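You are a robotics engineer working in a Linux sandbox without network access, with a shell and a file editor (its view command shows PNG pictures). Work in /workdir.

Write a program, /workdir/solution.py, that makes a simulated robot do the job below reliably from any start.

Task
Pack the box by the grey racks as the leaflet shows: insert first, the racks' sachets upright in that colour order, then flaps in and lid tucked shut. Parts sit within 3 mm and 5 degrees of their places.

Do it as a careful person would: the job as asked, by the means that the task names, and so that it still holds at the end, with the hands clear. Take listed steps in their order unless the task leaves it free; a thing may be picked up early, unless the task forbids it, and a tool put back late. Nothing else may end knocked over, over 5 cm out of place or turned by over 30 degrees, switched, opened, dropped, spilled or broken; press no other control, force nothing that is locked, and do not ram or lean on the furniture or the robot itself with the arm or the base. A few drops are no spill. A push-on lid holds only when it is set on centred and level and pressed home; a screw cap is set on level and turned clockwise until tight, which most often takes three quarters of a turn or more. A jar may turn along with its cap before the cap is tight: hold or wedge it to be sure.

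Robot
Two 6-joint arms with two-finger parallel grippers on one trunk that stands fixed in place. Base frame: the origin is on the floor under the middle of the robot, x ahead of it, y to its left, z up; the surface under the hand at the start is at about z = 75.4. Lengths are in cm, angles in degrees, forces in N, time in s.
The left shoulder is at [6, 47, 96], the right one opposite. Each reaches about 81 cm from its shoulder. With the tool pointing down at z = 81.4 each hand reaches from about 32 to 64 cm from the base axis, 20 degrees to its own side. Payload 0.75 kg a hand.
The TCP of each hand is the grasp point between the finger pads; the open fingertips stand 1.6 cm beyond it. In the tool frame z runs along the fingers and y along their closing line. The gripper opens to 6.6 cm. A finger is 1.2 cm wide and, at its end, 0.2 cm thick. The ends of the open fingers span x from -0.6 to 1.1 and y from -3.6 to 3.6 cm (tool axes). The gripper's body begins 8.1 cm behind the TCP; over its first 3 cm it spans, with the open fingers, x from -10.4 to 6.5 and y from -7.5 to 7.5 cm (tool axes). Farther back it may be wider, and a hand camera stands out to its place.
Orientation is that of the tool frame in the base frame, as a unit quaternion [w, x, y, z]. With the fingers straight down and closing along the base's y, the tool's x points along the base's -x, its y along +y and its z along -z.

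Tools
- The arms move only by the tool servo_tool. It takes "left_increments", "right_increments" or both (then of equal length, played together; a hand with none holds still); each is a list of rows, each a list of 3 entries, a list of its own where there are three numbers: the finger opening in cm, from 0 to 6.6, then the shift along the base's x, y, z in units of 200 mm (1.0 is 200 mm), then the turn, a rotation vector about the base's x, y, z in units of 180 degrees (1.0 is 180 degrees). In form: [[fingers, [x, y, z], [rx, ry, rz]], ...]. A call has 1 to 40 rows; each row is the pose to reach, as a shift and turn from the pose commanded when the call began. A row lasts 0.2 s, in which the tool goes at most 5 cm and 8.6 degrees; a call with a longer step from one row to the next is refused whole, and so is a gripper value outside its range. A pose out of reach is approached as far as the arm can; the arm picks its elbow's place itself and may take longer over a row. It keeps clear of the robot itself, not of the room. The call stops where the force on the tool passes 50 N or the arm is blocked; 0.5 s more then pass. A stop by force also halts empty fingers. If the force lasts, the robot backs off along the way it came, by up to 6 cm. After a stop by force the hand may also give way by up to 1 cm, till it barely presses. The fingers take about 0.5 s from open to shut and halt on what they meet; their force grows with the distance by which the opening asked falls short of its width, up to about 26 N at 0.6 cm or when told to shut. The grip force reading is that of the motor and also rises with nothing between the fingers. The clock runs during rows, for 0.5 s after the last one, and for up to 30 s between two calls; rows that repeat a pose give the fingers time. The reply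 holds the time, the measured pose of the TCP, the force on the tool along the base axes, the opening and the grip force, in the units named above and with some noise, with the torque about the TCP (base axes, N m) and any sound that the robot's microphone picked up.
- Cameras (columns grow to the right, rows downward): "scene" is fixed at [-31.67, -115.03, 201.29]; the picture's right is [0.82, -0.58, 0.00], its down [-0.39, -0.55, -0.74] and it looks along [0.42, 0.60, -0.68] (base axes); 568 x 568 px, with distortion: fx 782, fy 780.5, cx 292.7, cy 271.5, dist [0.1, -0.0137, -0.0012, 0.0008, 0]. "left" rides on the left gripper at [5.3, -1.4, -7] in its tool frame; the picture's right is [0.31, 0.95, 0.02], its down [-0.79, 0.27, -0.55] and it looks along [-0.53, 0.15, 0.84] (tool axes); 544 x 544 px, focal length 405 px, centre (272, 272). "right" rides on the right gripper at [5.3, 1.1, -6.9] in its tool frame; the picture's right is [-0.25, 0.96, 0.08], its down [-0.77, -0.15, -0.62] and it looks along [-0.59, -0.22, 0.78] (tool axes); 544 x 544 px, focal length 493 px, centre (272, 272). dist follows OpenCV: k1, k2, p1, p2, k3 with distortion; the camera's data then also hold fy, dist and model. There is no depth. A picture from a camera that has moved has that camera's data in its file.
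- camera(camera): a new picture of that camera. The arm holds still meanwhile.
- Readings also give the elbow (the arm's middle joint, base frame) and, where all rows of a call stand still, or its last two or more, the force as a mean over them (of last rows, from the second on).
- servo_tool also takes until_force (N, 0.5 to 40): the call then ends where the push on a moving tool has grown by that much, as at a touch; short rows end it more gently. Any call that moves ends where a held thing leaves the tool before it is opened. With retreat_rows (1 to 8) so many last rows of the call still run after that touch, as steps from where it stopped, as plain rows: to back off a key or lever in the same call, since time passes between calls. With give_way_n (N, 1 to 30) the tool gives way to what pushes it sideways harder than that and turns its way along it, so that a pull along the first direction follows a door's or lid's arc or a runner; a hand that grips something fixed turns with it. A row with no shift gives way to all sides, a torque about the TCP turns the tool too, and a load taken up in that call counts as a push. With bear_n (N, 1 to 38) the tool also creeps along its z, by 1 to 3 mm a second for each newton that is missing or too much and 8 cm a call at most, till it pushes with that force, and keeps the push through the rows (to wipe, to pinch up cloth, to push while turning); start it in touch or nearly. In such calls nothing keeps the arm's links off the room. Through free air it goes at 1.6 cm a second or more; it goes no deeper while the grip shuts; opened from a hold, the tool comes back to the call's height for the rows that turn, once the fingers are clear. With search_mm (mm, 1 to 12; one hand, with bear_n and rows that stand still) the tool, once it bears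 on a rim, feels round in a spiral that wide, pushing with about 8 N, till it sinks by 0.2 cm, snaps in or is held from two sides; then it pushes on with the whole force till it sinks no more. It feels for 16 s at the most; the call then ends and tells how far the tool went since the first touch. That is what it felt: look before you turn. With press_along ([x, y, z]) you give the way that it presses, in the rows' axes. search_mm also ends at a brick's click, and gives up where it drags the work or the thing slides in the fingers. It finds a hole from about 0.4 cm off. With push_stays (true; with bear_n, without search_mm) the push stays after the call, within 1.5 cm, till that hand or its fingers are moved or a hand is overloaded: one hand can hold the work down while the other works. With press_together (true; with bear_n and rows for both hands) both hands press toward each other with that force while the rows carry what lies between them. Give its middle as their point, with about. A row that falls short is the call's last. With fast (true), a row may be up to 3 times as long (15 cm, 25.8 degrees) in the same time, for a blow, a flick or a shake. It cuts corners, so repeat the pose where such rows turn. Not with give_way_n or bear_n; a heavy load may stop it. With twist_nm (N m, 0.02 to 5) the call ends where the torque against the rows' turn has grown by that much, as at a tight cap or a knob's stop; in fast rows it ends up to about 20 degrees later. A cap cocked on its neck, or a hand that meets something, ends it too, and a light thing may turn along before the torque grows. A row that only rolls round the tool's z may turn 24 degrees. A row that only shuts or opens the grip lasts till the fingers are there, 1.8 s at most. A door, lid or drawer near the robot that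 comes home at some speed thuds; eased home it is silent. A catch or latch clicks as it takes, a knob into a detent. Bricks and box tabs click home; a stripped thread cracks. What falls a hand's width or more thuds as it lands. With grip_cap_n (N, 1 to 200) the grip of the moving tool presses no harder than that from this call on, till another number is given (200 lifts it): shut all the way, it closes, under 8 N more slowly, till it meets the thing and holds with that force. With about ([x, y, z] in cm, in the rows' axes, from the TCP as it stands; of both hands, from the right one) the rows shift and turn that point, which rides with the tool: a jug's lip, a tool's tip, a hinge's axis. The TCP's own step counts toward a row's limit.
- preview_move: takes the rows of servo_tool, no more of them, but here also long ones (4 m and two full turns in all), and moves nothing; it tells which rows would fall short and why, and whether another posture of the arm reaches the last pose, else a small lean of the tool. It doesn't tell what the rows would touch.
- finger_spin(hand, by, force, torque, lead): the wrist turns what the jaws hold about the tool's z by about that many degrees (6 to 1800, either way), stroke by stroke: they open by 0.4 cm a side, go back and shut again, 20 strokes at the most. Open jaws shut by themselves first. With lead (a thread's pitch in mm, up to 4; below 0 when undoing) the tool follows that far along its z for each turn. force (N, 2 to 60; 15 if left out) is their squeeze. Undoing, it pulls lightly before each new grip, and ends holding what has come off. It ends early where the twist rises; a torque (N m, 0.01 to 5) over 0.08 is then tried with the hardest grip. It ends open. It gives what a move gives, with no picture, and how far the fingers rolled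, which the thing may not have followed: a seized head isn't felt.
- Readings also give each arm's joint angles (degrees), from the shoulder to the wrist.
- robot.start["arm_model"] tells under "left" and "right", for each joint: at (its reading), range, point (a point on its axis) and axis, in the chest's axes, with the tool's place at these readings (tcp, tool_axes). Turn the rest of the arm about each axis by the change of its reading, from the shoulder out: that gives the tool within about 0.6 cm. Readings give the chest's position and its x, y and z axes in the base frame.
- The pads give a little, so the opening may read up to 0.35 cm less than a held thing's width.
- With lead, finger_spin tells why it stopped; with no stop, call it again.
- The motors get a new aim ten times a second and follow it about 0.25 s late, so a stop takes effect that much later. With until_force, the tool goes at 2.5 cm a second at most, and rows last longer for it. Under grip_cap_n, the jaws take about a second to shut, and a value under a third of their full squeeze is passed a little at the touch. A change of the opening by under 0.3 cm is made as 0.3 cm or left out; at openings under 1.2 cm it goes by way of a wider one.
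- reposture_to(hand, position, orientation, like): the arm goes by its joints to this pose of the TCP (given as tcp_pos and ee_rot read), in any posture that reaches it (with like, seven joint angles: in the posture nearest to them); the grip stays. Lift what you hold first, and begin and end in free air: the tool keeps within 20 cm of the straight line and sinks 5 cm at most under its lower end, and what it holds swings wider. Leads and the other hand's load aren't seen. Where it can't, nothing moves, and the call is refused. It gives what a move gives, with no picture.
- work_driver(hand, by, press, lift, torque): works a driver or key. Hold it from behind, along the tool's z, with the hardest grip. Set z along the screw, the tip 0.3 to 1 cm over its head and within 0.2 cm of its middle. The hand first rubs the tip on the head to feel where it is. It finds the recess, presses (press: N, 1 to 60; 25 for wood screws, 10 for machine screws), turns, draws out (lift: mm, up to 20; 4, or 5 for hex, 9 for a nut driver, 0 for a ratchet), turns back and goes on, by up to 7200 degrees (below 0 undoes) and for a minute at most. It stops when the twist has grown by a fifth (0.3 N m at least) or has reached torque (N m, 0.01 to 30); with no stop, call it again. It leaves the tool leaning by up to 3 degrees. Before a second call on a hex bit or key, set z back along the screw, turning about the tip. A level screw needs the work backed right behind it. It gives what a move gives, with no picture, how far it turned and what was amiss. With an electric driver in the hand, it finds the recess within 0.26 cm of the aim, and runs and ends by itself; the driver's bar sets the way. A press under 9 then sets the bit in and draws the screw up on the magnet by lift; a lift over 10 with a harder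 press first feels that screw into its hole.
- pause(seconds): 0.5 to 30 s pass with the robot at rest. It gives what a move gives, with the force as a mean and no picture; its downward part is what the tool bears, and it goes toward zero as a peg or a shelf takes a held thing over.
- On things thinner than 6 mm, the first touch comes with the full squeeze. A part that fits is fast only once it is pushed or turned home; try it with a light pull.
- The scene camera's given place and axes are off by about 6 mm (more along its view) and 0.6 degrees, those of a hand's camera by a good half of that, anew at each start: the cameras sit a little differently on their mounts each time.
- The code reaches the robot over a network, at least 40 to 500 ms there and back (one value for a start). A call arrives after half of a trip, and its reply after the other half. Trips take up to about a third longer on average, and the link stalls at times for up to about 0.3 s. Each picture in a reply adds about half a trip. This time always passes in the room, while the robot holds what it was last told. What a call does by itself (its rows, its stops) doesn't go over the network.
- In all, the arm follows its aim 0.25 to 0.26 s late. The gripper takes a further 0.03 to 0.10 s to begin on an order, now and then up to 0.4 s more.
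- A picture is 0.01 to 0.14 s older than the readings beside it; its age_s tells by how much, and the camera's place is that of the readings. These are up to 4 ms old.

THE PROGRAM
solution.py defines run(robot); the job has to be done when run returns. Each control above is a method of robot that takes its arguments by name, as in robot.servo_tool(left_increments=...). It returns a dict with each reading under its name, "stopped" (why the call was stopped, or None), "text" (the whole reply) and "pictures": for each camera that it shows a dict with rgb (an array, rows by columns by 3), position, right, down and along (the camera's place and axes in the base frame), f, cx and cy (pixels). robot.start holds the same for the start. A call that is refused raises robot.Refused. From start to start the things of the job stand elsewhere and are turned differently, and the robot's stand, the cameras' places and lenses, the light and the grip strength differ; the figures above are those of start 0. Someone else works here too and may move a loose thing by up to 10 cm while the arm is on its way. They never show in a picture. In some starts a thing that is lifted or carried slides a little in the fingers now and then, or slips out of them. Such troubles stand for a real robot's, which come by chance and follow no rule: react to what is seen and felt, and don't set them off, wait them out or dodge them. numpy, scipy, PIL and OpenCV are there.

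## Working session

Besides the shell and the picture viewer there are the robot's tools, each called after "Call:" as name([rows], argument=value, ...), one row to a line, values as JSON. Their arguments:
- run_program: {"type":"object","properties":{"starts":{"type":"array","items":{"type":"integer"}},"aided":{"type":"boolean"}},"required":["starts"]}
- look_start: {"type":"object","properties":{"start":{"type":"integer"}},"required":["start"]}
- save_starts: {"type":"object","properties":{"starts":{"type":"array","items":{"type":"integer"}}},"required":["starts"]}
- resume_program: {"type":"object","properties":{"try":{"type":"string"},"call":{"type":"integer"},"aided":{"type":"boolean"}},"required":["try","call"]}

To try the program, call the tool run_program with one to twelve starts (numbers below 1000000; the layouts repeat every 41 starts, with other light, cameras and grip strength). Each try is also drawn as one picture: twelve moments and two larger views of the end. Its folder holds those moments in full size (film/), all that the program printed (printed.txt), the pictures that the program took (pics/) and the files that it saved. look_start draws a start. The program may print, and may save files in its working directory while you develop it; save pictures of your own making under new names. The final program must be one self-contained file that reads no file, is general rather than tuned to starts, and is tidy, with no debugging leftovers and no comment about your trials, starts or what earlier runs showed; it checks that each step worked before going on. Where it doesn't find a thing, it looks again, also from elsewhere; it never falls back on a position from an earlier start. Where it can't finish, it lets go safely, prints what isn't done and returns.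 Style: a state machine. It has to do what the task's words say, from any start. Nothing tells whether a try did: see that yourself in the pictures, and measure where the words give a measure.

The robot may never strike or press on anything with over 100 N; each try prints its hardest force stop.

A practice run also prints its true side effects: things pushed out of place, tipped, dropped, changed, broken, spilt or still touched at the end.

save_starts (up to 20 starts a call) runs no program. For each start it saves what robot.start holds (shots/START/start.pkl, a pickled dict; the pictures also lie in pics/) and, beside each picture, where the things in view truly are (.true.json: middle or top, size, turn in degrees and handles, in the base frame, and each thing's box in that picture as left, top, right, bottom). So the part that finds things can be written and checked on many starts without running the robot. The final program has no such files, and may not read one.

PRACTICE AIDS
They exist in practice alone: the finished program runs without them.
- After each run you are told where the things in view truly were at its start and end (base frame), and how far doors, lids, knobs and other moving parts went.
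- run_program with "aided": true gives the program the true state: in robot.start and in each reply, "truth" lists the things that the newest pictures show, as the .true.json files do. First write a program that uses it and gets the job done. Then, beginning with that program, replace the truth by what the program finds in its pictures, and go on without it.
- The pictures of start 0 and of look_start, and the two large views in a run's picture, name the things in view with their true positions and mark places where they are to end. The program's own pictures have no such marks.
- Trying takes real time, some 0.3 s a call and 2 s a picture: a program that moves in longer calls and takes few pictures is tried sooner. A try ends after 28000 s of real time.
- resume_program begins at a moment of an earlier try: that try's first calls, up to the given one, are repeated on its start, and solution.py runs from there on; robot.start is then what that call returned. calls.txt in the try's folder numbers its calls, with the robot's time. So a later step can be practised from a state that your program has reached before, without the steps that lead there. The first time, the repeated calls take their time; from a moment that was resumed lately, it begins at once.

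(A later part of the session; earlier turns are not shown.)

View /workdir/out/m.png

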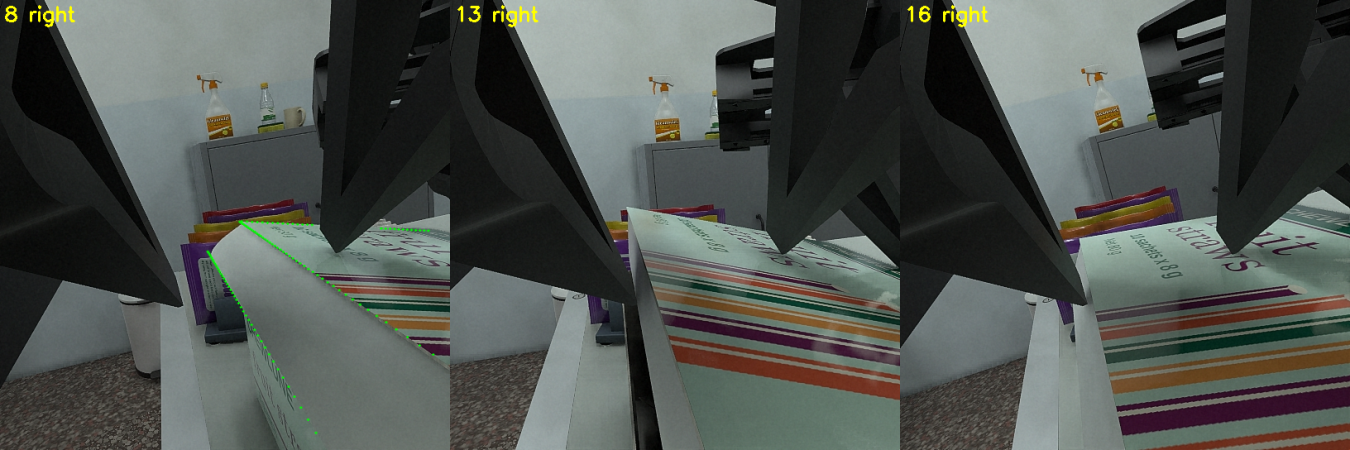

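```bash
cd /workdir && ls && wc -l src/*.py && cat src/70_job.py
```

```text
dev
out
pics
runs
shots
solution.py
src
start0
   97 src/10_geom.py
  164 src/20_shapes.py
  324 src/30_vision.py
  308 src/40_arms.py
  208 src/50_plan.py
  293 src/60_scene.py
  546 src/70_job.py
 1940 total


# ---------------------------------------------------------------- the job

GRIP_CAP = 9
SACHET_BITE, SACHET_HOVER, SACHET_CARRY = 1.2, 8.6, 10.3
SACHET_LEAN, RELEASE_OPENING = 2.4, 0.9


class Job:
    """The state machine. Each state is a method that gives the name of the next one."""

    def __init__(self, robot):
        self.rig = Rig(robot)
        self.world, self.scene = self.rig.world, Scene(self.rig)
        self.sachet = self.hand = self.grip = self.pitch = None

    def planner(self):
        scene = self.scene
        front = min(scene.where(rack)[0, 3] for rack in scene.racks.values()) - 4
        return Planner(self.rig.arms, self.world.scale, scene.leaflet_block(), scene.part_blocks(headroom=9), front)

    def insert_top(self):
        T = self.world.thing("insert")
        return pose((0, 0, wrap(yaw_of(T) + 25, 180) - 25), T[:3, 3] + (0, 0, RIB_TOP * self.world.scale))

    def seat(self, sachet):
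        """The pose in which a sachet is to end."""
        insert = self.scene.insert_in_box
        return self.scene.in_box(shift(y=insert[1, 3]) @ box_seat(sachet.slot) @ rot_z(yaw_of(insert)))

    def packed(self):
        return [sachet for sachet in self.scene.sachets if sachet.status == "packed"]

    def held(self):
        return self.world.hand(self.hand) @ self.grip

    def take_up(self, hand, T, outline):
        self.hand, self.grip = hand, inv(self.world.hand(hand)) @ T
        self.scene.loads[hand] = placed(self.grip, outline)

    def let_go(self, opening):
        self.rig.grip(self.hand, opening)
        self.grip, self.scene.loads[self.hand] = None, np.zeros((0, 4))

    def free_hands(self):
        return HANDS if self.grip is None else (OTHER[self.hand],)

    def sight_box(self, picture):
        before = self.scene.box
        if not self.scene.spot("box", picture, 12):
            raise Trouble("the box can't be seen")
        by, turn = gap(before, self.scene.box)
        if norm(by) > 2 or norm(turn) > 10:
            raise Trouble("the box has moved")

    def survey(self):
        scene = self.scene = Scene(self.rig)
        self.rig.go_both({hand: [shift(27, SIDE[hand] * 21, 106) @ pointing(0, -8)] for hand in HANDS}, opening=6.6)
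        for hand in HANDS:
            scene.find_rack(hand)
        order = scene.read_leaflet()
        left, right = (scene.where(scene.racks[hand])[:3, 3] for hand in HANDS)
        first = scene.find("box", HANDS[::-1], (left + right) / 2 + (7, 0, 0))
        for hand in (first, OTHER[first]):
            scene.locate("box", hand, 26, -SIDE[hand] * 10, -8)
            scene.locate("box", hand, 27, -SIDE[hand] * 65, 22)
            scene.park(hand)
        scene.find("insert", ["left"], left + (14, 0, 0))
        scene.sachets = scene.find_sachets("left") + scene.find_sachets("right")
        for sachet, colour in zip(scene.sachets, name_colours([sachet.hue for sachet in scene.sachets], 2)):
            sachet.colour = colour
        scene.sachets.sort(key=lambda sachet: order.index(sachet.colour))
        for slot, sachet in enumerate(scene.sachets):
            sachet.slot = slot
        note(order, [s.colour[0] + s.hand[0] for s in scene.sachets])  #D
        return "place_box"

    def place_box(self):
        """Slide the box to where both hands reach into it."""
        scene, scale = self.scene, self.world.scale
        moves = [(sachet.hand, scene.top_of(sachet), scaled(box_seat(sachet.slot), scale))
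                 for sachet in scene.sachets if sachet.status != "packed"]
        if "insert" in scene.known:
            moves.append(("left", self.insert_top(), shift(z=RIB_TOP)))
        plan = self.planner().place_for(scene.box, moves, self.free_hands(), 6 if self.packed() else 1)
        if not plan:
            return "next_step"
        hand, route = plan
        note('  plan', hand, route[-1][:2, 3], float(yaw_of(route[-1])))  #D
        before = scene.box
        scene.park(OTHER[hand])
        if norm(gap(before, scene.locate("box", hand))[0]) > 1:
            raise Trouble("the box has moved")
        scene.travel(hand, moved(wall_grip(scene.box, scale, hand), (0, 0, 6)), opening=6.6)
        self.sight_box(scene.look(hand))
        grips = [wall_grip(T, scale, hand) for T in [scene.box] + route]
        self.rig.move(hand, moved(grips[0], (0, 0, 4)), opening=3)
        self.rig.settle(hand, grips[0], (0.5, 0.35, 0.3))
        self.rig.grip(hand, 0, grip_cap_n=GRIP_CAP)
        self.rig.move(hand, *[moved(T, (0, 0, 0.3)) for T in grips], speed=6)
        self.rig.move(hand, grips[-1], speed=4)
        self.rig.grip(hand, 3)
        self.rig.move(hand, moved(grips[-1], (0, 0, 6)))
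        self.world.put("box", route[-1], 1)
        if norm(gap(route[-1], scene.locate("box", hand))[0]) > 2:
            raise Trouble("the box didn't come along")
        scene.park(hand)
        return "next_step"

    def next_step(self):
        scene = self.scene
        if scene.insert_in_box is None:
            return "set_insert" if self.grip is not None else "take_insert" if "insert" in scene.known else "check_insert"
        self.sachet = next((sachet for sachet in scene.sachets if sachet.status != "packed"), None)
        if self.sachet:
            return {"racked": "take_sachet", "held": "set_sachet", "lost": "check_sachet"}[self.sachet.status]
        return "check_flaps" if scene.lid == LID_OPEN else "check_lid"

    def take_insert(self):
        """Grip the insert across its five middle ribs, no deeper than lets the fingers open between them."""
        scene, world, scale = self.scene, self.world, self.world.scale
        scene.locate("insert", "left", 24, yaw_of(self.insert_top()))
        pitch, _ = self.planner().pitch_for("left", self.insert_top(), scene.in_box(shift(z=RIB_TOP)), scene.box)
        span = (4 * RIB_PITCH + 0.55) * scale
        bite = RIB_TOP - RIB_FLANK + finger_depth(0.52, pitch)
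        scene.travel("left", tips_at(self.insert_top() @ shift(-2.5), 0, pitch, -2.5), opening=span + 0.35)
        if not world.measure("insert", scene.look("left"), INSERT, 0.65, (12, 8, 5, 3, 2)):
            raise Trouble("the insert isn't under the hand")
        top = self.insert_top() @ shift(0.25)
        self.rig.move("left", *[tips_at(top, 0, pitch, depth) for depth in (-3.7, -2.2)], speed=4.5, rest=0)
        self.rig.settle("left", tips_at(top, 0, pitch, -0.9), (0.25, 0.12, 0.3))
        self.rig.settle("left", tips_at(top, 0, pitch, bite), (0.3, 0.25, 0.12))
        width = self.rig.grip("left", 0, grip_cap_n=GRIP_CAP)
        note('  width', float(width), float(span), 'pitch', pitch)  #D
        if abs(width - span) > 0.4:
            self.rig.grip("left", min(width + 0.3, 6.6))
            raise Trouble("the fingers missed the insert's ribs")
        self.take_up("left", self.insert_top() @ shift(z=-RIB_TOP * scale),
                     balls_at(lattice(np.linspace(-5, 5, 4), np.linspace(-6.8, 6.8, 5), 0)))
        scene.known.discard("insert")
        self.rig.lift("left", 10.5, speed=8)
        return "set_insert"

    def watch(self, hand, T, tool, headings=(82, 70, 58, 46, 35), pitches=(32, 22)):
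        """Turn a hand's camera on the pose T from the box's side, clear of the other hand at the pose tool."""
        avoid = [block(shift(*ball[:3]), (0, 0, -8), (0, 0, 3), ball[3] + 1) for ball in placed(tool, BODY_BALLS)]
        views = [(distance, yaw_of(self.scene.box) - SIDE[hand] * heading, pitch)
                 for heading in headings for pitch in pitches for distance in (26, 30)]
        self.scene.face(hand, T[:3, 3], views, avoid)

    def set_insert(self):
        scene, world = self.scene, self.world

        def holding(height, back=0.0):
            return scene.in_box(shift(back, 0, height)) @ inv(self.grip)

        self.watch("right", scene.in_box(shift(z=7.5)), holding(7.5))
        self.sight_box(scene.look("right"))
        scene.travel("left", holding(11))
        for height in (9.4, 7.7):
            self.rig.settle("left", holding(height), (0.3, 0.3, 0.4))
            for hand, doubt in (("left", spread(0.2, 0.15, 0.2, 1, 3, 1)), ("right", spread(0.15, 0.05, 0.15, 0.5, 1, 0.5))):
                picture = scene.look(hand)
                fit = fit_shape(picture, INSERT, world.view(picture, self.held()), doubt, (6, 4, 3, 2, 1.5))
                note('  held', hand, float(fit.support), fit.change); mark(picture, fit.pose, INSERT)  #D
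                scene.spot("box", picture.without(apply(fit.pose, INSERT.points)))
                if fit.support > 0.6:
                    self.grip = inv(world.hand("left")) @ world.unview(picture, fit.pose)
                elif hand == "left":
                    raise Trouble("the insert isn't in the hand")
            compare(self, 'insert', self.held() @ shift(z=1.35))  #D
        self.rig.move("left", holding(8.8, 0.12), speed=6, rest=0)
        self.rig.settle("left", holding(7.2, 0.12), (0.1, 0.08, 0.3))
        self.rig.move("left", holding(5.7, 0.12), holding(4), holding(2.2), speed=4.5, rest=0)
        self.rig.settle("left", holding(0.6), (0.13, 0.3, 0.3))
        self.let_go(self.rig.arms["left"].width + 0.3)
        self.rig.lift("left", 1.2, speed=4.5, rest=0)
        if self.rig.grip("left", 6.6) < 6.45:
            note('  WEDGED')  #D
            self.rig.grip("left", self.rig.arms["left"].width - 0.3)
        self.rig.lift("left", 8)
        return "check_insert"

    def check_insert(self):
        scene, world = self.scene, self.world
        scene.shapes["box"] = OPEN_BOX
        scene.face("left", scene.in_box(shift(z=4))[:3, 3],
                   [(distance, yaw_of(scene.box), pitch) for pitch in (-15, -8, 0, 8, 16) for distance in (24, 21, 19)])
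        picture = scene.look("left")
        world.loosen("box", 0.2)
        self.sight_box(picture)
        floor = world.view(picture, scene.in_box(shift(z=BOX_FLOOR)))
        fit = fit_shape(picture, RIBS, floor, spread(0.15, 0.15, 0.1, 0.5, 0.5, 1), (4, 3, 2, 1.2))
        note('  insert in box', float(fit.support), fit.change); mark(picture, fit.pose, RIBS)  #D
        compare(self, 'insert', world.unview(picture, fit.pose) @ shift(z=1.35))  #D
        if fit.support < 0.6:
            raise Trouble("the insert doesn't lie in the box")
        scene.insert_in_box = nudged(np.eye(4), fit.change * [1, 1, 0, 0, 0, 1])
        return "next_step"

    def sight_sachet(self, sachet, views, spans, least):
        scene, hand = self.scene, sachet.hand
        top = scene.top_of(sachet)
        scene.face(hand, top[:3, 3] - (0, 0, 1), [(d, yaw_of(top) + heading, p) for d, heading, p in views])
        picture = scene.look(hand)
        T, quality = search_sachet(picture, sachet.hue, self.world.view(picture, top), spans)
        note('  sight', float(quality), difference(self.world.view(picture, top), T)); mark(picture, T)  #D
        if quality < least:
            scene.find_in_rack(sachet)
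            raise Trouble(f"a {sachet.colour} sachet isn't where it was")
        sachet.sighting = Sighting(hand, picture.joints, T)

    def take_sachet(self):
        scene, world, sachet, hand = self.scene, self.world, self.sachet, self.sachet.hand
        self.pitch, _ = self.planner().pitch_for(hand, scene.top_of(sachet), self.seat(sachet), scene.box)
        if norm(gap(world.hand(OTHER[hand]), scene.box)[0][:2]) < 14:
            scene.park(OTHER[hand])
        slants = [(d, SIDE[hand] * heading, 8) for heading in (-55, -40, 55) for d in (22, 26)]
        self.sight_sachet(sachet, slants, (2.4, 1.5, 0, 0, 0, 8), 0.3)
        self.sight_sachet(sachet, itertools.product((17, 21, 25), [-SIDE[hand] * 15], (5, 15)), (0, 0.9, 0, 0, 0, 4), 0.15)
        top = scene.top_of(sachet)
        scene.travel(hand, tips_at(top, 0, self.pitch, -2.5), opening=2)
        self.rig.move(hand, tips_at(top, 0, self.pitch, -0.6), speed=5, rest=0)
        self.pinch_sachet(hand, top, SACHET_BITE)
        return self.draw_out(hand, top)

    def pinch_sachet(self, hand, top, bite):
        self.rig.settle(hand, tips_at(top, 0, self.pitch, bite), (0.4, 0.25, 0.15))
        width = self.rig.grip(hand, 0, grip_cap_n=GRIP_CAP)
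        note('  pitch', self.pitch, 'width', float(width))  #D
        if not self.rig.arms[hand].squeezes or width > 0.7:
            self.rig.grip(hand, width + RELEASE_OPENING)
            raise Trouble(f"the fingers missed a {self.sachet.colour} sachet")

    def draw_out(self, hand, top):
        self.sachet.status = "held"
        self.take_up(hand, top, balls_at(lattice(np.linspace(-4.7, 4.7, 5), 0, [0, -3, -6]), 0.2))
        self.grip[1, 3] = 0
        self.rig.lift(hand, 3, speed=5, rest=0)
        self.rig.lift(hand, self.seat(self.sachet)[2, 3] + SACHET_CARRY - self.held()[2, 3], speed=12, rest=0)
        return "set_sachet"

    def box_in(self, picture):
        """The box's pose as this one picture shows it."""
        self.sight_box(picture)
        return fit_shape(picture, OPEN_BOX, self.world.view(picture, self.scene.box), spread(0.1, 0.1, 0.08, 0.25, 0.25, 0.3),
                         (3, 2, 1.2)).pose

    def sight_held(self, cov):
        """See with the other hand where the sachet hangs over the box. Takes and gives the doubt about that."""
        scene, world, hue, picture = self.scene, self.world, self.sachet.hue, self.rig.look(OTHER[self.hand])
        T, quality = search_sachet(picture, hue, world.view(picture, self.held()), (2, 0, 1.2, 0, 12, 0))
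        if quality < 0.15:
            raise Trouble(f"the {self.sachet.colour} sachet can't be seen in the hand")
        before = scene.box
        over_box = inv(before) @ self.held()
        expected = self.box_in(scene.past_other_hand(picture).without(apply(T, SACHET_BODY))) @ scaled(over_box, 1 / world.scale)
        slip = difference(expected, T) * [1, 0, 1, 0, 1, 0]
        cov = cov + spread(*difference(before, scene.box)) + spread(*slip) * (norm(slip / [1, 1, 1, 9, 9, 9]) > 0.8)
        fit = fit_sachet(picture, hue, expected, cov + spread(0.03, 0.03, 0.03, 0.2, 0.2, 0.2), T)
        note('  held', float(quality), float(fit.support), fit.change); mark(picture, fit.pose, SACHET)  #D
        self.grip = inv(world.hand(self.hand)) @ scene.box @ nudged(over_box, fit.change)
        hang(self)  #D
        return fit.cov

    def lean(self):
        """A sachet is set down leaning on the rib away from the others, as it would else topple farther."""
        return -SACHET_LEAN if self.sachet.slot == 9 else SACHET_LEAN

    def holding(self, height):
        """The tool pose that holds the sachet this far above its seat."""
        tall = SACHET_HEIGHT * self.world.scale
        return self.seat(self.sachet) @ shift(z=height - tall) @ rot_x(self.lean()) @ shift(z=tall) @ inv(self.grip)

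    def set_sachet(self):
< truncated lines 294-296 >
...t) @ shift(z=SACHET_HOVER - 5.5)
        self.watch(other, middle, self.holding(SACHET_HOVER), (48, 55, 40, 62), (27, 35))
        self.scene.travel(hand, self.holding(SACHET_CARRY), speed=12)
        self.rig.settle(hand, self.holding(SACHET_HOVER), (0.6, 0.6, 0.5))
        about_pinch = np.eye(6)
        about_pinch[1, 3] = -np.radians(SACHET_BITE)
        cov = self.sight_held(about_pinch @ spread(0.4, 0.2, 0.3, 5, 3, 5) @ about_pinch.T)
        self.watch(other, middle, self.holding(SACHET_HOVER))
        self.sight_held(cov)
        self.rig.move(hand, self.holding(SACHET_HOVER - 1.8), self.holding(4.6), speed=5, rest=0)
        self.rig.settle(hand, self.holding(3.1), (0.25, 0.12, 0.3))
        hang(self)  #D
        self.rig.settle(hand, self.holding(0.05 + self.finger_lift(self.holding(0))), (0.11, 0.08, 0.17))
        trace(self, 'low')  #D
        return "release_sachet"

    def finger_lift(self, tool):
        """How much higher than at this pose the opened fingers must stay to clear neighbours, walls and flaps."""
        slot, taken, lifts = self.sachet.slot, [sachet.slot for sachet in self.packed()], [0.0]
        T = inv(self.seat(self.sachet)) @ tool
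        for side in (1, -1):
            _, ys, zs = apply(T, (FINGER_BACK + (0, RELEASE_OPENING / 2, 0)) * (1, side, 1)).T / self.world.scale
            wall = BOX_Y - 0.12 - 4.5 * RIB_PITCH - side * self.scene.insert_in_box[1, 3]
            limits = [(RIB_PITCH + (0.1 if side * self.lean() > 0 else 0.3), 0)] * (slot - side in taken)
            limits += [(wall, 0.35), (wall + 1.3, 2.55)] * (slot - side not in range(10))
            lifts += [z - np.interp(y, side * ys, zs) for y, z in limits]
        return max(lifts)

    def release_sachet(self):
        """Let go, then shut the fingers just above the seat: they take the sachet again if it hasn't sunk in."""
        hand, tool = self.hand, self.world.hand(self.hand)
        rise = self.seat(self.sachet)[2, 3] + SACHET_BITE - apply(tool, FINGERTIPS)[2]
        raised = moved(self.held(), (0, 0, rise))
        self.let_go(RELEASE_OPENING)
        self.sachet.status = "lost"
        self.rig.lift(hand, rise, speed=6, rest=0)
        self.rig.grip(hand, 0)
        trace(self, 'test')  #D
        if self.rig.arms[hand].squeezes:
            return self.draw_out(hand, raised)
        self.rig.lift(hand, 4, opening=1.8, rest=0)
        return "check_sachet"

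    def look_into_box(self, heading, pitches):
        """A close picture of the sachets' tops, and the box's pose in it."""
        scene = self.scene
        views = [(distance, yaw_of(scene.box) + heading, pitch) for pitch in pitches for distance in (18, 20, 16)]
        scene.face(self.hand, self.seat(self.sachet)[:3, 3], views)
        picture = scene.look(self.hand)
        return picture, self.box_in(picture)

    def sight_ribs(self, picture, box):
        """Follow the insert, which has a little play in the box."""
        scene = self.scene
        bodies = [apply(box @ box_seat(slot), SACHET_BODY) for slot in range(self.sachet.slot + 1)]
        fit = fit_shape(picture.without(*bodies), RIBS, box @ scene.insert_in_box @ shift(z=BOX_FLOOR),
                        spread(0.08, 0.12, 0.02, 0.1, 0.1, 0.5), (4, 3, 2, 1.2))
        note('  ribs', float(fit.support), fit.count, fit.change)  #D
        if fit.support > 0.7:
            scene.insert_in_box = nudged(scene.insert_in_box, fit.change * [1, 1, 0, 0, 0, 1])

    def check_sachet(self):
        """Measure from above and from the side where the sachet's top edge has come to rest."""
        scene, sachet = self.scene, self.sachet
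        self.world.loosen("box", 0.1)
        picture, box = self.look_into_box(0, (-15, -5, 5, 15, 25))
        self.sight_ribs(picture, box)
        seat = scaled(inv(scene.box) @ self.seat(sachet), 1 / self.world.scale)
        across, edge = top_edge(picture, sachet.hue, box @ seat)
        mark(picture, box @ seat @ shift(y=across), _TOP)  #D
        picture, box = self.look_into_box(-90 * SIDE[self.hand], (0, 8, 16, 24, 32))
        T, border = search_sachet(picture, sachet.hue, box @ seat @ shift(y=across), (0, 0, 0.5, 0, 2, 0))
        along_slot, ends = side_edges(picture, sachet.hue, T)
        sachet.offset = along_slot * (ends > 0.13), across
        mark(picture, T @ shift(along_slot)); top_note(self, sachet, edge, border, ends)  #D
        if edge < 0.15 or border < 0.15:
            return "seek_sachet"
        if abs(across) > 0.58 or (abs(sachet.offset[0]) > 0.36 and sachet.retaken < 1):
            return "retake_sachet"
        sachet.status = "packed"
        return "next_step"

    def retake_sachet(self):
        """Take a sachet that stands wrongly in the box by its top edge."""
        scene, sachet, hand = self.scene, self.sachet, self.hand
        sachet.retaken += 1
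        top = self.seat(sachet) @ shift(*sachet.offset)
        self.pitch, _ = self.planner().pitch_for(hand, top, top, scene.box)
        scene.travel(hand, tips_at(top, 0, self.pitch, -5), opening=RELEASE_OPENING)
        self.rig.move(hand, tips_at(top, 0, self.pitch, -2.6), speed=5)
        self.rig.settle(hand, tips_at(top, 0, self.pitch, -1.0), (0.3, 0.12, 0.3))
        self.pinch_sachet(hand, top, SACHET_BITE - min(self.finger_lift(tips_at(top, 0, self.pitch, SACHET_BITE)), 0.6))
        return self.draw_out(hand, top)

    def seek_sachet(self):
        if not self.scene.find_in_rack(self.sachet):
            raise Trouble(f"a {self.sachet.colour} sachet is neither in its slot nor in its rack")
        self.sachet.status = "racked"
        return "next_step"

    def push(self, hand, *poses, speed=2.5, **how):
        """Move in touch with the box, going on where the robot takes a card that springs away for a lost load."""
        for _ in range(4):
            if not self.rig.go(hand, *poses, speed=speed, touching=True, **how):
                tell(self, hand)  #D
                return
            here = self.world.hand(hand)
            poses = poses[np.argmin([norm(gap(here, T)[0]) for T in poses]):]
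        raise Trouble(f"the {hand} hand can't get on")

    def open_flaps(self, picture):
        """The hands on whose sides a flap still stands up."""
        box = self.world.view(picture, self.scene.box)
        support = {hand: max(edge_support(picture, Shape(flap_parts(SIDE[hand], angle)[0], step=0.2), box)
                             for angle in range(100, 130, 3)) for hand in HANDS}
        note('  flaps', np.array(list(support.values())))  #D
        return [hand for hand in HANDS if support[hand] > 0.6]

    def check_flaps(self):
        scene = self.scene
        scene.park("right")
        scene.locate("box", "left", 26, yaw_of(scene.box), 0)
        sachets(self)  #D
        return "fold_flaps" if scene.shapes["box"] is OPEN_BOX or self.open_flaps(scene.look("left")) else "lower_lid"

    def fold_flaps(self):
        """Fold both flaps at once, so that the box isn't pushed aside."""
        scene = self.scene
        closing = Closing(scene.box, self.world.scale)
        for hand in HANDS:
            self.rig.grip(hand, 0)
            scene.travel(hand, closing.flap(hand, 10, 11), closing.flap_sweep(hand)[0])
        scene.shapes["box"] = BOX_AND_LID
        self.rig.go_both({hand: closing.flap_sweep(hand)[1:] for hand in HANDS}, speed=2.5, touching=True)
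        tell(self, 'left'); tell(self, 'right')  #D
        for hand in HANDS:
            self.push(hand, closing.flap(hand, 5.7, 9), closing.flap(hand, 9, 13), speed=6)
        return "check_flaps"

    def lower_lid(self):
        """Draw the lid forward while both flaps are held in, then crease its hinge."""
        scene, closing = self.scene, Closing(self.scene.box, self.world.scale)
        scene.travel("left", moved(closing.hook(127, y=12), (0, 0, 3)), opening=6.6)
        self.rig.grip("right", 0)
        scene.travel("right", closing.flap("right", 7.5, 11))
        self.push("right", *closing.flap_sweep("right")[1:])
        scene.shapes["box"], scene.lid = BOX_BODY, 70
        self.push("left", closing.hook(127), closing.hook(100), closing.hook(82, 6.5), closing.drawing(6.6, 27, 8.6), speed=6)
        for opening, lean, z in ((6.6, 27, 6.7), (5.8, 33, 6.7), (5, 36, 6.7), (4, 35, 6.6), (4, 35, 6.1)):
            self.push("left", closing.drawing(opening, lean, z), opening=opening)
        self.push("right", closing.flap("right", 5.7, 7.5), closing.flap("right", 10, 8.5), closing.over_lid(11, 16),
                  closing.over_lid(4.5, 16), closing.over_lid(4.5, 12.3), speed=6)
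        self.push("left", closing.drawing(4, 35, 7.3), closing.drawing(4, 35, 8, 10), speed=4)
        self.push("left", closing.drawing(4, 5, 14, 17), speed=16)
        self.push("right", closing.over_lid(4.5, 7.7), speed=4)
        self.push("right", closing.over_lid(4.5, 14), speed=6)
        scene.lid = 30
        return "check_lid"

    def check_lid(self):
        scene, world = self.scene, self.world
        scene.park("left")
        for hd, p in ((75, 30), (75, 15)):  #D
            try: scene.face("right", scene.in_box(shift(0, 0, 7))[:3, 3], [(d, yaw_of(scene.box) + h, p) for h in (hd, hd - 15, hd - 30) for d in (26, 23, 30)]); scene.look("right")  #D
            except Trouble as e: note('X', e)  #D
        views = [(distance, yaw_of(scene.box) + heading, 15) for heading in (30, 15, 0) for distance in (24, 27, 30)]
        scene.face("right", scene.in_box(shift(-2, 0, 5))[:3, 3], views)
        picture = scene.look("right")
        world.loosen("box", 0.4)
        scene.spot("box", picture, 12)
        angles = np.r_[0:50, 50:130:3]
        support = [edge_support(picture, Shape(lid_parts(angle, TUCK_OPEN)[0][:3]), world.view(picture, scene.box))
                   for angle in angles]
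        scene.lid = angles[np.argmax(support)]
        note('  lid', scene.lid, float(max(support)), np.array(support[:8])); self.open_flaps(picture); sachets(self)  #D
        return "lower_lid" if scene.lid > 50 else "tuck_lid" if scene.lid > 9 else "press_lid" if scene.lid > 2 else "finish"

    def box_under_lid(self):
        """The box's pose as the right hand sees it from close by, judged by the lid that its far finger holds down."""
        scene, world, picture = self.scene, self.world, self.scene.look("right")
        finger = apply(inv(scene.box) @ world.hand("right"), (0.76, -TUCK_OPENING / 2, 1.6)) / world.scale
        fits = []
        for x in np.arange(-2, 1, 0.3):
            radius, _, height = finger - LID_HINGE - (x, 0, 0)
            expected = world.view(picture, scene.in_box(shift(x) @ lid_pose(np.degrees(np.arctan2(height, -radius)))))
            fits.append(fit_shape(picture, LID, expected, spread(0.3, 0.5, 0.15, 1, 1, 2), (12, 8, 5, 3, 2)))
        fit = max(fits, key=lambda fit: fit.support)
        lid = world.unview(picture, fit.pose)
        box = pose((0, 0, yaw_of(lid)), lid[:3, 3]) @ shift(*-LID_HINGE * world.scale)
        note('  UNDER', np.array([f.support for f in fits]), difference(scene.box, box), 'far', apply(inv(lid) @ scene.box, finger * world.scale), 'angle', turn_of(inv(box) @ lid)); mark(picture, fit.pose, LID)  #D
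        return box

    def tuck_lid(self):
        """With a backstop behind the box, bend the tuck flap by its edge, then lead it in by its face."""
        scene, arm, closing = self.scene, self.rig.arms["right"], Closing(self.scene.box, self.world.scale)
        yaw = self.planner().backstop_yaw(scene.box)
        scene.travel("right", closing.astride(-6.5, 15, 6, aside=4), opening=TUCK_OPENING)
        self.rig.grip("left", 0)
        scene.travel("left", closing.backstop(yaw, 2, 6, 5))
        self.rig.move("left", closing.backstop(yaw, 1.8, 0, 1.5), speed=8)
        self.rig.settle("left", closing.backstop(yaw, 1.6), (0.6, 0.4, 0.25))
        self.push("left", closing.backstop(yaw, -0.7))
        self.push("right", closing.astride(-8.3, 11, 6), closing.astride(-8.3, 8.5, 6), speed=5)
        astride = Closing(self.box_under_lid(), self.world.scale).astride
        for stage in ((-6.5, 8.1, 6), (-6.1, 8.1, 7), (-5.2, 8.1, 13), (-4.1, 8.1, 11), (-4.15, 8.1, 6), (-4.2, 8.1, 1), (-4.2, 8.1, 14)):
            self.push("right", astride(*stage))
            if stage[2] in (1, 11): scene.look('right')  #D
        self.rig.grip("right", 0, grip_cap_n=4)
        tell(self, 'right')  #D
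        self.push("right", astride(-4.25, 7.2, 17))  #D
        self.push("right", astride(-4.3, 6.3, 20))
        self.rig.grip("right", arm.width + 1.6)
        tell(self, 'right')  #D
        self.push("right", astride(-5, 8, 15), astride(-5, 10.5, 8), speed=4)
        self.push("left", closing.backstop(yaw, 1.5), closing.backstop(yaw, 2, 10, 5), speed=6)
        return "done"

    def press_lid(self):
        closing = Closing(self.scene.box, self.world.scale)
        self.scene.travel("right", closing.astride(-4.1, 11, 0, 2), opening=2)
        self.push("right", closing.astride(-4.1, 8.5, 0, 2), closing.astride(-4.1, 5.8, 0, 2))
        self.push("right", closing.astride(-4.1, 11, 0, 2), speed=6)
        return "check_lid"

    def finish(self):
        for hand in HANDS:
            self.scene.park(hand)
        print("The box is packed and shut.")
        return "done"

    def recover(self):
        """Get the hands clear, and find out what they still hold and where the box stands."""
        scene, world = self.scene, self.world
        if not scene.sachets:
            return "survey"
        if self.grip is not None and not self.rig.arms[self.hand].squeezes:
            self.let_go(self.rig.arms[self.hand].width)
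            if self.sachet:
                self.sachet.status = "lost"
        for hand in HANDS:
            if hand in self.free_hands() and self.rig.arms[hand].squeezes:
                self.rig.grip(hand, min(self.rig.arms[hand].width + 1.5, 6.6))
            self.rig.go(hand, moved(world.hand(hand), (0, 0, max(world.table + 16 - world.hand(hand)[2, 3], 0))), speed=6)
        hand = max(self.free_hands(), key=lambda hand: SIDE[hand] * scene.box[1, 3])
        scene.park(OTHER[hand])
        world.loosen("box", 0.3)
        scene.locate("box", hand)
        return "place_box" if scene.shapes["box"] in (EMPTY_BOX, OPEN_BOX) else "next_step"

    def run(self, state="survey"):
        visits = Counter()
        while state != "done":
            snapshot(self, state)  #D
            visits[state, self.sachet] += 1
            if visits[state, self.sachet] > 3 and state not in ("next_step", "check_lid", "check_flaps", "check_sachet", "place_box"):
                print("giving up in", state)
                break
            try:
                state = getattr(self, state)()
            except (Trouble, self.rig.robot.Refused) as trouble:
                print(f"{state}: {trouble}")
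                note('TROUBLE', trouble)  #D
                state = "recover"
        snapshot(self, state)  #D


def run(robot):
    Job(robot).run()
```

```bash
cd /workdir && cat src/50_plan.py && cat dev/t.py dev/x_close.py
```

```text
# ---------------------------------------------------------------- keeping clear
# What moves is a set of balls (x, y, z, radius); what stands is a list of rounded blocks.

FINGER_BALLS = np.array([[0.27, 0.2, 1.2, 0.5], [0.1, 0.5, 0, 0.9], [0, 0.9, -1.8, 1.5], [0, 1.5, -4.5, 2.2]])
BODY_BALLS = np.array([[0, 5.5, -9.5, 2.4], [0, -5.5, -9.5, 2.4], [0, 2, -9.3, 2.8], [0, -2, -9.3, 2.8],
                       [5.8, 0, -8.2, 2.9], [0, 0, -13.5, 4], [0, 0, -19, 4.5], [-5, 0, -12, 2.8], [-8.2, 0, -10.8, 3.1]])
PITCHES = (20, 25, 30, 35, 40, 45, 50)
TUCK_OPENING = 4.6


def block(T, low, high, radius=0.0):
    return inv(T @ shift(*np.add(low, high) / 2)), np.subtract(high, low) / 2, radius


def placed(T, balls):
    return np.column_stack([apply(T, balls[:, :3]), balls[:, 3]])


def balls_at(points, radius=0.0):
    return np.insert(points, 3, radius, axis=1)


def hand_balls(opening):
    fingers = FINGER_BALLS + [0, opening / 2, 0, 0]
    return np.vstack([BODY_BALLS, fingers, fingers * [1, -1, 1, 1]])


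def clearance(balls, blocks):
    """The least distance from the balls to the blocks; leading axes of balls stand for separate cases."""
    least = np.full(balls.shape[:-2], np.inf)
    for to_block, half, radius in blocks:
        out = np.abs(apply(to_block, balls[..., :3])) - half
        distance = norm(np.maximum(out, 0)) + np.minimum(out.max(-1), 0) - radius
        least = np.minimum(least, (distance - balls[..., 3]).min(-1))
    return least


def lack(value, wanted):
    return np.maximum(wanted - value, 0) ** 2


def scaled(T, scale):
    return moved(T, (scale - 1) * T[:3, 3])


def tips_at(T, yaw, pitch, depth=0.0):
    """The tool pose that puts the middle of the fingertips this far below T's origin."""
    return T @ shift(z=-depth) @ pointing(yaw, pitch) @ shift(*-FINGERTIPS)


def finger_depth(thickness, pitch):
    """How deep the middle of the fingertips lies below the level at which a finger has grown so thick."""
    return (thickness - 0.23) / 0.43 * np.cos(np.radians(pitch + 11.5)) - 0.49 * np.sin(np.radians(pitch))


def between(A, B, step=1.5):
    by, turn = gap(A, B)
    count = int(max(norm(by) / step, norm(turn) / (5 * step))) + 1
    return [moved(A, part * by, part * turn) for part in np.arange(1, count + 1) / count]


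def along(poses, step=1.5):
    return [T for A, B in zip(poses, poses[1:]) for T in between(A, B, step)]


def lid_block(box, scale, angle=LID_OPEN):
    return block(box @ scaled(lid_pose(angle), scale), scale * np.array([-11.8, -7, -0.8]), scale * np.array([0, 7, 0.1]))


def box_balls(scale):
    rim = np.vstack([lattice([-BOX_X, BOX_X], np.linspace(-7, 7, 7), 2), lattice(np.linspace(-4, 4.5, 5), [-7, 7], 2),
                     lattice(np.linspace(-4, 4.5, 5), [-8.2, 8.2], 8.7)])
    lid = apply(lid_pose(LID_OPEN), lattice([-4, -7, -10.2], np.linspace(-7, 7, 5), 0))
    return balls_at(scale * np.vstack([rim, lid]))


def wall_grip(box, scale, hand):
    """The tool pose that pinches the box's front wall."""
    return tips_at(box @ shift(-5.15 * scale, SIDE[hand], BOX_Z * scale), -90 * SIDE[hand], 20, 2.0)


class Closing:
    """The tool poses for closing a box. Places are nominal and in the box's axes."""

    RIGHT_TURN = rot_x(25) @ pointing(-15, 35)

    def __init__(self, box, scale):
        self.box, self.scale = box, scale
        self.line = np.clip(3 - box[1, 3], -1, 3)    # along which the two hands work against each other

    def touch(self, place, turn, point):
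        """The tool pose with this turn that puts a point of the tool at the place."""
        return self.box @ shift(*self.scale * np.array(place)) @ turn @ inv(shift(*point))

    def straddle(self, hand, place, opening, lean, pitch):
        """One finger behind the other, the near one at the place, the hand leaning toward the robot."""
        turn = rot_y(-lean) @ pointing(-90 * SIDE[hand], pitch)
        return self.touch(place, turn, (0.76, -SIDE[hand] * opening / 2, 1.6))

    def flap(self, hand, y, z):
        """Shut fingertips by the flap on the hand's own side."""
        if hand == "left":
            return self.straddle(hand, (-2.6, y + np.clip(z - 7.1, 0, 0.7), z), 0, 15, 30)
        return self.touch((-3, -y, z), self.RIGHT_TURN, (0.76, 0, 1.6))

    def flap_sweep(self, hand):
        return [self.flap(hand, y, z) for y, z in ((9.8, 7.9), (7.2, 8.0), (6.3, 7.8), (5.8, 7.2), (5.7, 6.4))]

    def hook(self, angle, radius=7.0, y=6.9):
        """The open left hand, its far finger behind the side edge of the lid at this angle."""
        turn = pointing(-90 - np.clip(yaw_of(self.box) - 5, 0, 20), 42)
        return self.touch(apply(lid_pose(angle), [-radius, y, 0]), turn, (0, 3.3, -1))

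    def drawing(self, opening, lean, z=6.7, y=5.8):
        """The left hand's near finger on its flap and the far one behind the lid."""
        return self.straddle("left", (-1.4, y, z), opening, lean, 20)

    def over_lid(self, y, z):
        return self.touch((-1.5, -y, z), self.RIGHT_TURN, FINGERTIPS)

    def astride(self, x, z, lean, opening=TUCK_OPENING, aside=0.0):
        """The right hand's near finger before the tuck flap and the far one over the lid."""
        return self.straddle("right", (x, self.line - 1.2 - aside, z), opening, lean, 38)

    def backstop(self, yaw, behind, aside=0.0, above=0.0):
        """The left hand's shut fingers, their flank by the lid's hinge."""
        return self.touch(LID_HINGE + (behind, self.line + aside, above), pointing(yaw, 40), (1.2, -1.15, -0.55))

    def extremes(self):
        return {"left": [self.hook(127), self.backstop(-95, 2)],
                "right": [self.flap("right", 10, 11), self.astride(-7.4, 13, 9), self.astride(-4.8, 6.6, 0)]}


class Planner:
    """Chooses where the box should stand, how it gets there and how steeply each part is held."""

    def __init__(self, arms, scale, leaflet, standing, front):
        self.arms, self.scale, self.leaflet, self.front = arms, scale, leaflet, front
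        self.standing = standing + [leaflet]

    def strain(self, hand, poses, blocks):
        """How badly these tool poses lack reach or room."""
        reach = min(self.arms[hand].slack_in_reach(T) for T in poses)
        room = clearance(np.vstack([placed(T, BODY_BALLS) for T in poses]), blocks)
        return 3 * lack(reach, 2.5) + 100 * lack(reach, 0.8) + 2 * lack(room, 2.0)

    def pitch_for(self, hand, source, target, box):
        """The best pitch for taking a part from source to target, and its cost."""
        blocks = [self.leaflet, lid_block(box, self.scale)]
        costs = [self.strain(hand, [tips_at(T, 0, pitch, depth) for T in (source, target) for depth in (1, -9)], blocks)
                 + ((pitch - 20) / 18) ** 2 for pitch in PITCHES]
        return PITCHES[np.argmin(costs)], min(costs)

    def backstop_yaw(self, box):
        """The more the fingers come from behind, the less the box can wedge them upward."""
        closing, best = Closing(box, self.scale), min(-108, -90 - yaw_of(box))
        return min(np.arange(best, -65, 4), key=lambda yaw: ((yaw - best) / 40) ** 2
                   + self.strain("left", [closing.backstop(yaw, 4)], [self.leaflet]))

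    def slide(self, box, goal, hands):
        """The hand and the poses by which the box is best slid to the goal, and the cost."""
        by, turn = gap(box, goal)
        outline, options = box_balls(self.scale), []
        wanted = min(1.5, clearance(placed(box, outline), self.standing))
        for x, y, part in itertools.product((0.5, 0, 1), (0.5, 0, 1), (0.5, 0, 1)):
            route = [box, moved(box, by * [x, y, 0], part * turn), goal]
            way = along(route, 2)
            room = clearance(np.array([placed(T, outline) for T in way]), self.standing).min()
            options.append((3 * lack(room, wanted) + 0.02 * len(way), route, way))
            if room >= wanted:
                break
        cost, route, way = min(options, key=lambda option: option[0])
        strain, _, hand = min((self.strain(hand, [wall_grip(T, self.scale, hand) for T in [box @ shift(z=5)] + way],
                                           [self.leaflet]), -SIDE[hand] * box[1, 3], hand) for hand in hands)
        return hand, route[1:], cost + strain

    def work_cost(self, box, moves):
        """How awkward the job is with the box here; moves lists (hand, source, target in the box)."""
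        costs = [self.pitch_for(hand, source, box @ target, box)[1] for hand, source, target in moves]
        closing = sum(self.strain(hand, poses, [self.leaflet]) for hand, poses in Closing(box, self.scale).extremes().items())
        return max(costs, default=0) + 0.1 * sum(costs) + 0.5 * closing

    def standing_cost(self, outlines):
        return (2 * lack(clearance(outlines, self.standing), 1.8) + 0.2 * lack(clearance(outlines, [self.leaflet]), 4)
                + 0.5 * lack(outlines[..., 0].min(-1), self.front))

    def place_for(self, box, moves, hands, gain):
        """The hand and the route that bring the box to a good place, or None if that doesn't gain so much."""
        spots, rough = lattice(np.arange(28, 58), np.arange(-16, 25), box[2, 3]), []
        for yaw in range(-60, 76, 5):
            cost = self.standing_cost(placed(rot_z(yaw), box_balls(self.scale)) + balls_at(spots)[:, None])
            cost += (yaw / 35) ** 2 + 0.03 * norm(spots - box[:3, 3])
            slacks = [self.arms[hand].span - norm(spots - self.arms[hand].shoulder + apply(
                tips_at(rot_z(yaw) @ target, 0, 35, -9), self.arms[hand].wrist)) for hand, _, target in moves]
            guess = cost + 0.4 * lack(np.min(slacks, axis=0, initial=9), 4.5)
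            rough += [(guess[i], cost[i], pose((0, 0, yaw), spots[i])) for i in np.argsort(guess)[[0, 1, 3, 6, 10, 16, 25]]]
        least = self.standing_cost(placed(box, box_balls(self.scale))) + (yaw_of(box) / 35) ** 2
        least, best = least + self.work_cost(box, moves) - gain, None
        for _, cost, goal in sorted(rough, key=lambda item: item[0])[:70]:
            if cost < least:
                cost += self.work_cost(goal, moves)
            if cost < least:
                hand, route, more = self.slide(box, goal, hands)
                if cost + more < least:
                    least, best = cost + more, (hand, route)
        return best
# t.py RUN STATE [nth...] : compact TELL lines of a state
import sys,re
txt=open('/workdir/runs/%s/notes.txt'%sys.argv[1]).read().split('\n');n=0;on=False;want=list(map(int,sys.argv[3:])) or [1]
for l in txt:
    if '] == ' in l:
        on=sys.argv[2] in l;n+=on;on=on and n in want;b0=None
        if on: print(sys.argv[1],l)
    elif on and 'TELL' in l:
        m=re.match(r'\[(\d+).*TELL (\w) \[(.*?)\] lid (\S+) b (\S+) w (\S+) G (\S+) lean (\S+) \[(.*?)\] (\S+) (\S+) .*flaps (\S+) (\S+)',l);g=m.groups()
        p=[float(x) for x in g[2].split()];b=[float(x) for x in g[8].split(',')][:2]+[float(g[9])];b0=b0 or b
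        print('%s%s %.1f %.1f %.1f L%.0f b%.0f w%.1f G%.1f l%s'%(g[0],g[1],*p,float(g[3]),float(g[4]),float(g[5]),float(g[6]),g[7]),'B %.1f %.1f %.0f'%tuple(u-v for u,v in zip(b,b0)),'t'+g[10] if g[10]!='0' else '','f%.0f,%.0f'%(float(g[11]),float(g[12])) if 'lower' in sys.argv[2] else '')
    elif on and re.search('TROUBLE|STOPPED|TIGHT',l): print(l[:90])
def _next(self):
    if self.scene.shapes['box'] is EMPTY_BOX: self.scene.shapes['box'] = OPEN_BOX
    for s in self.scene.sachets: s.status = 'racked'
    return "check_flaps" if self.scene.lid == LID_OPEN else "check_lid"
Job.next_step = _next
```

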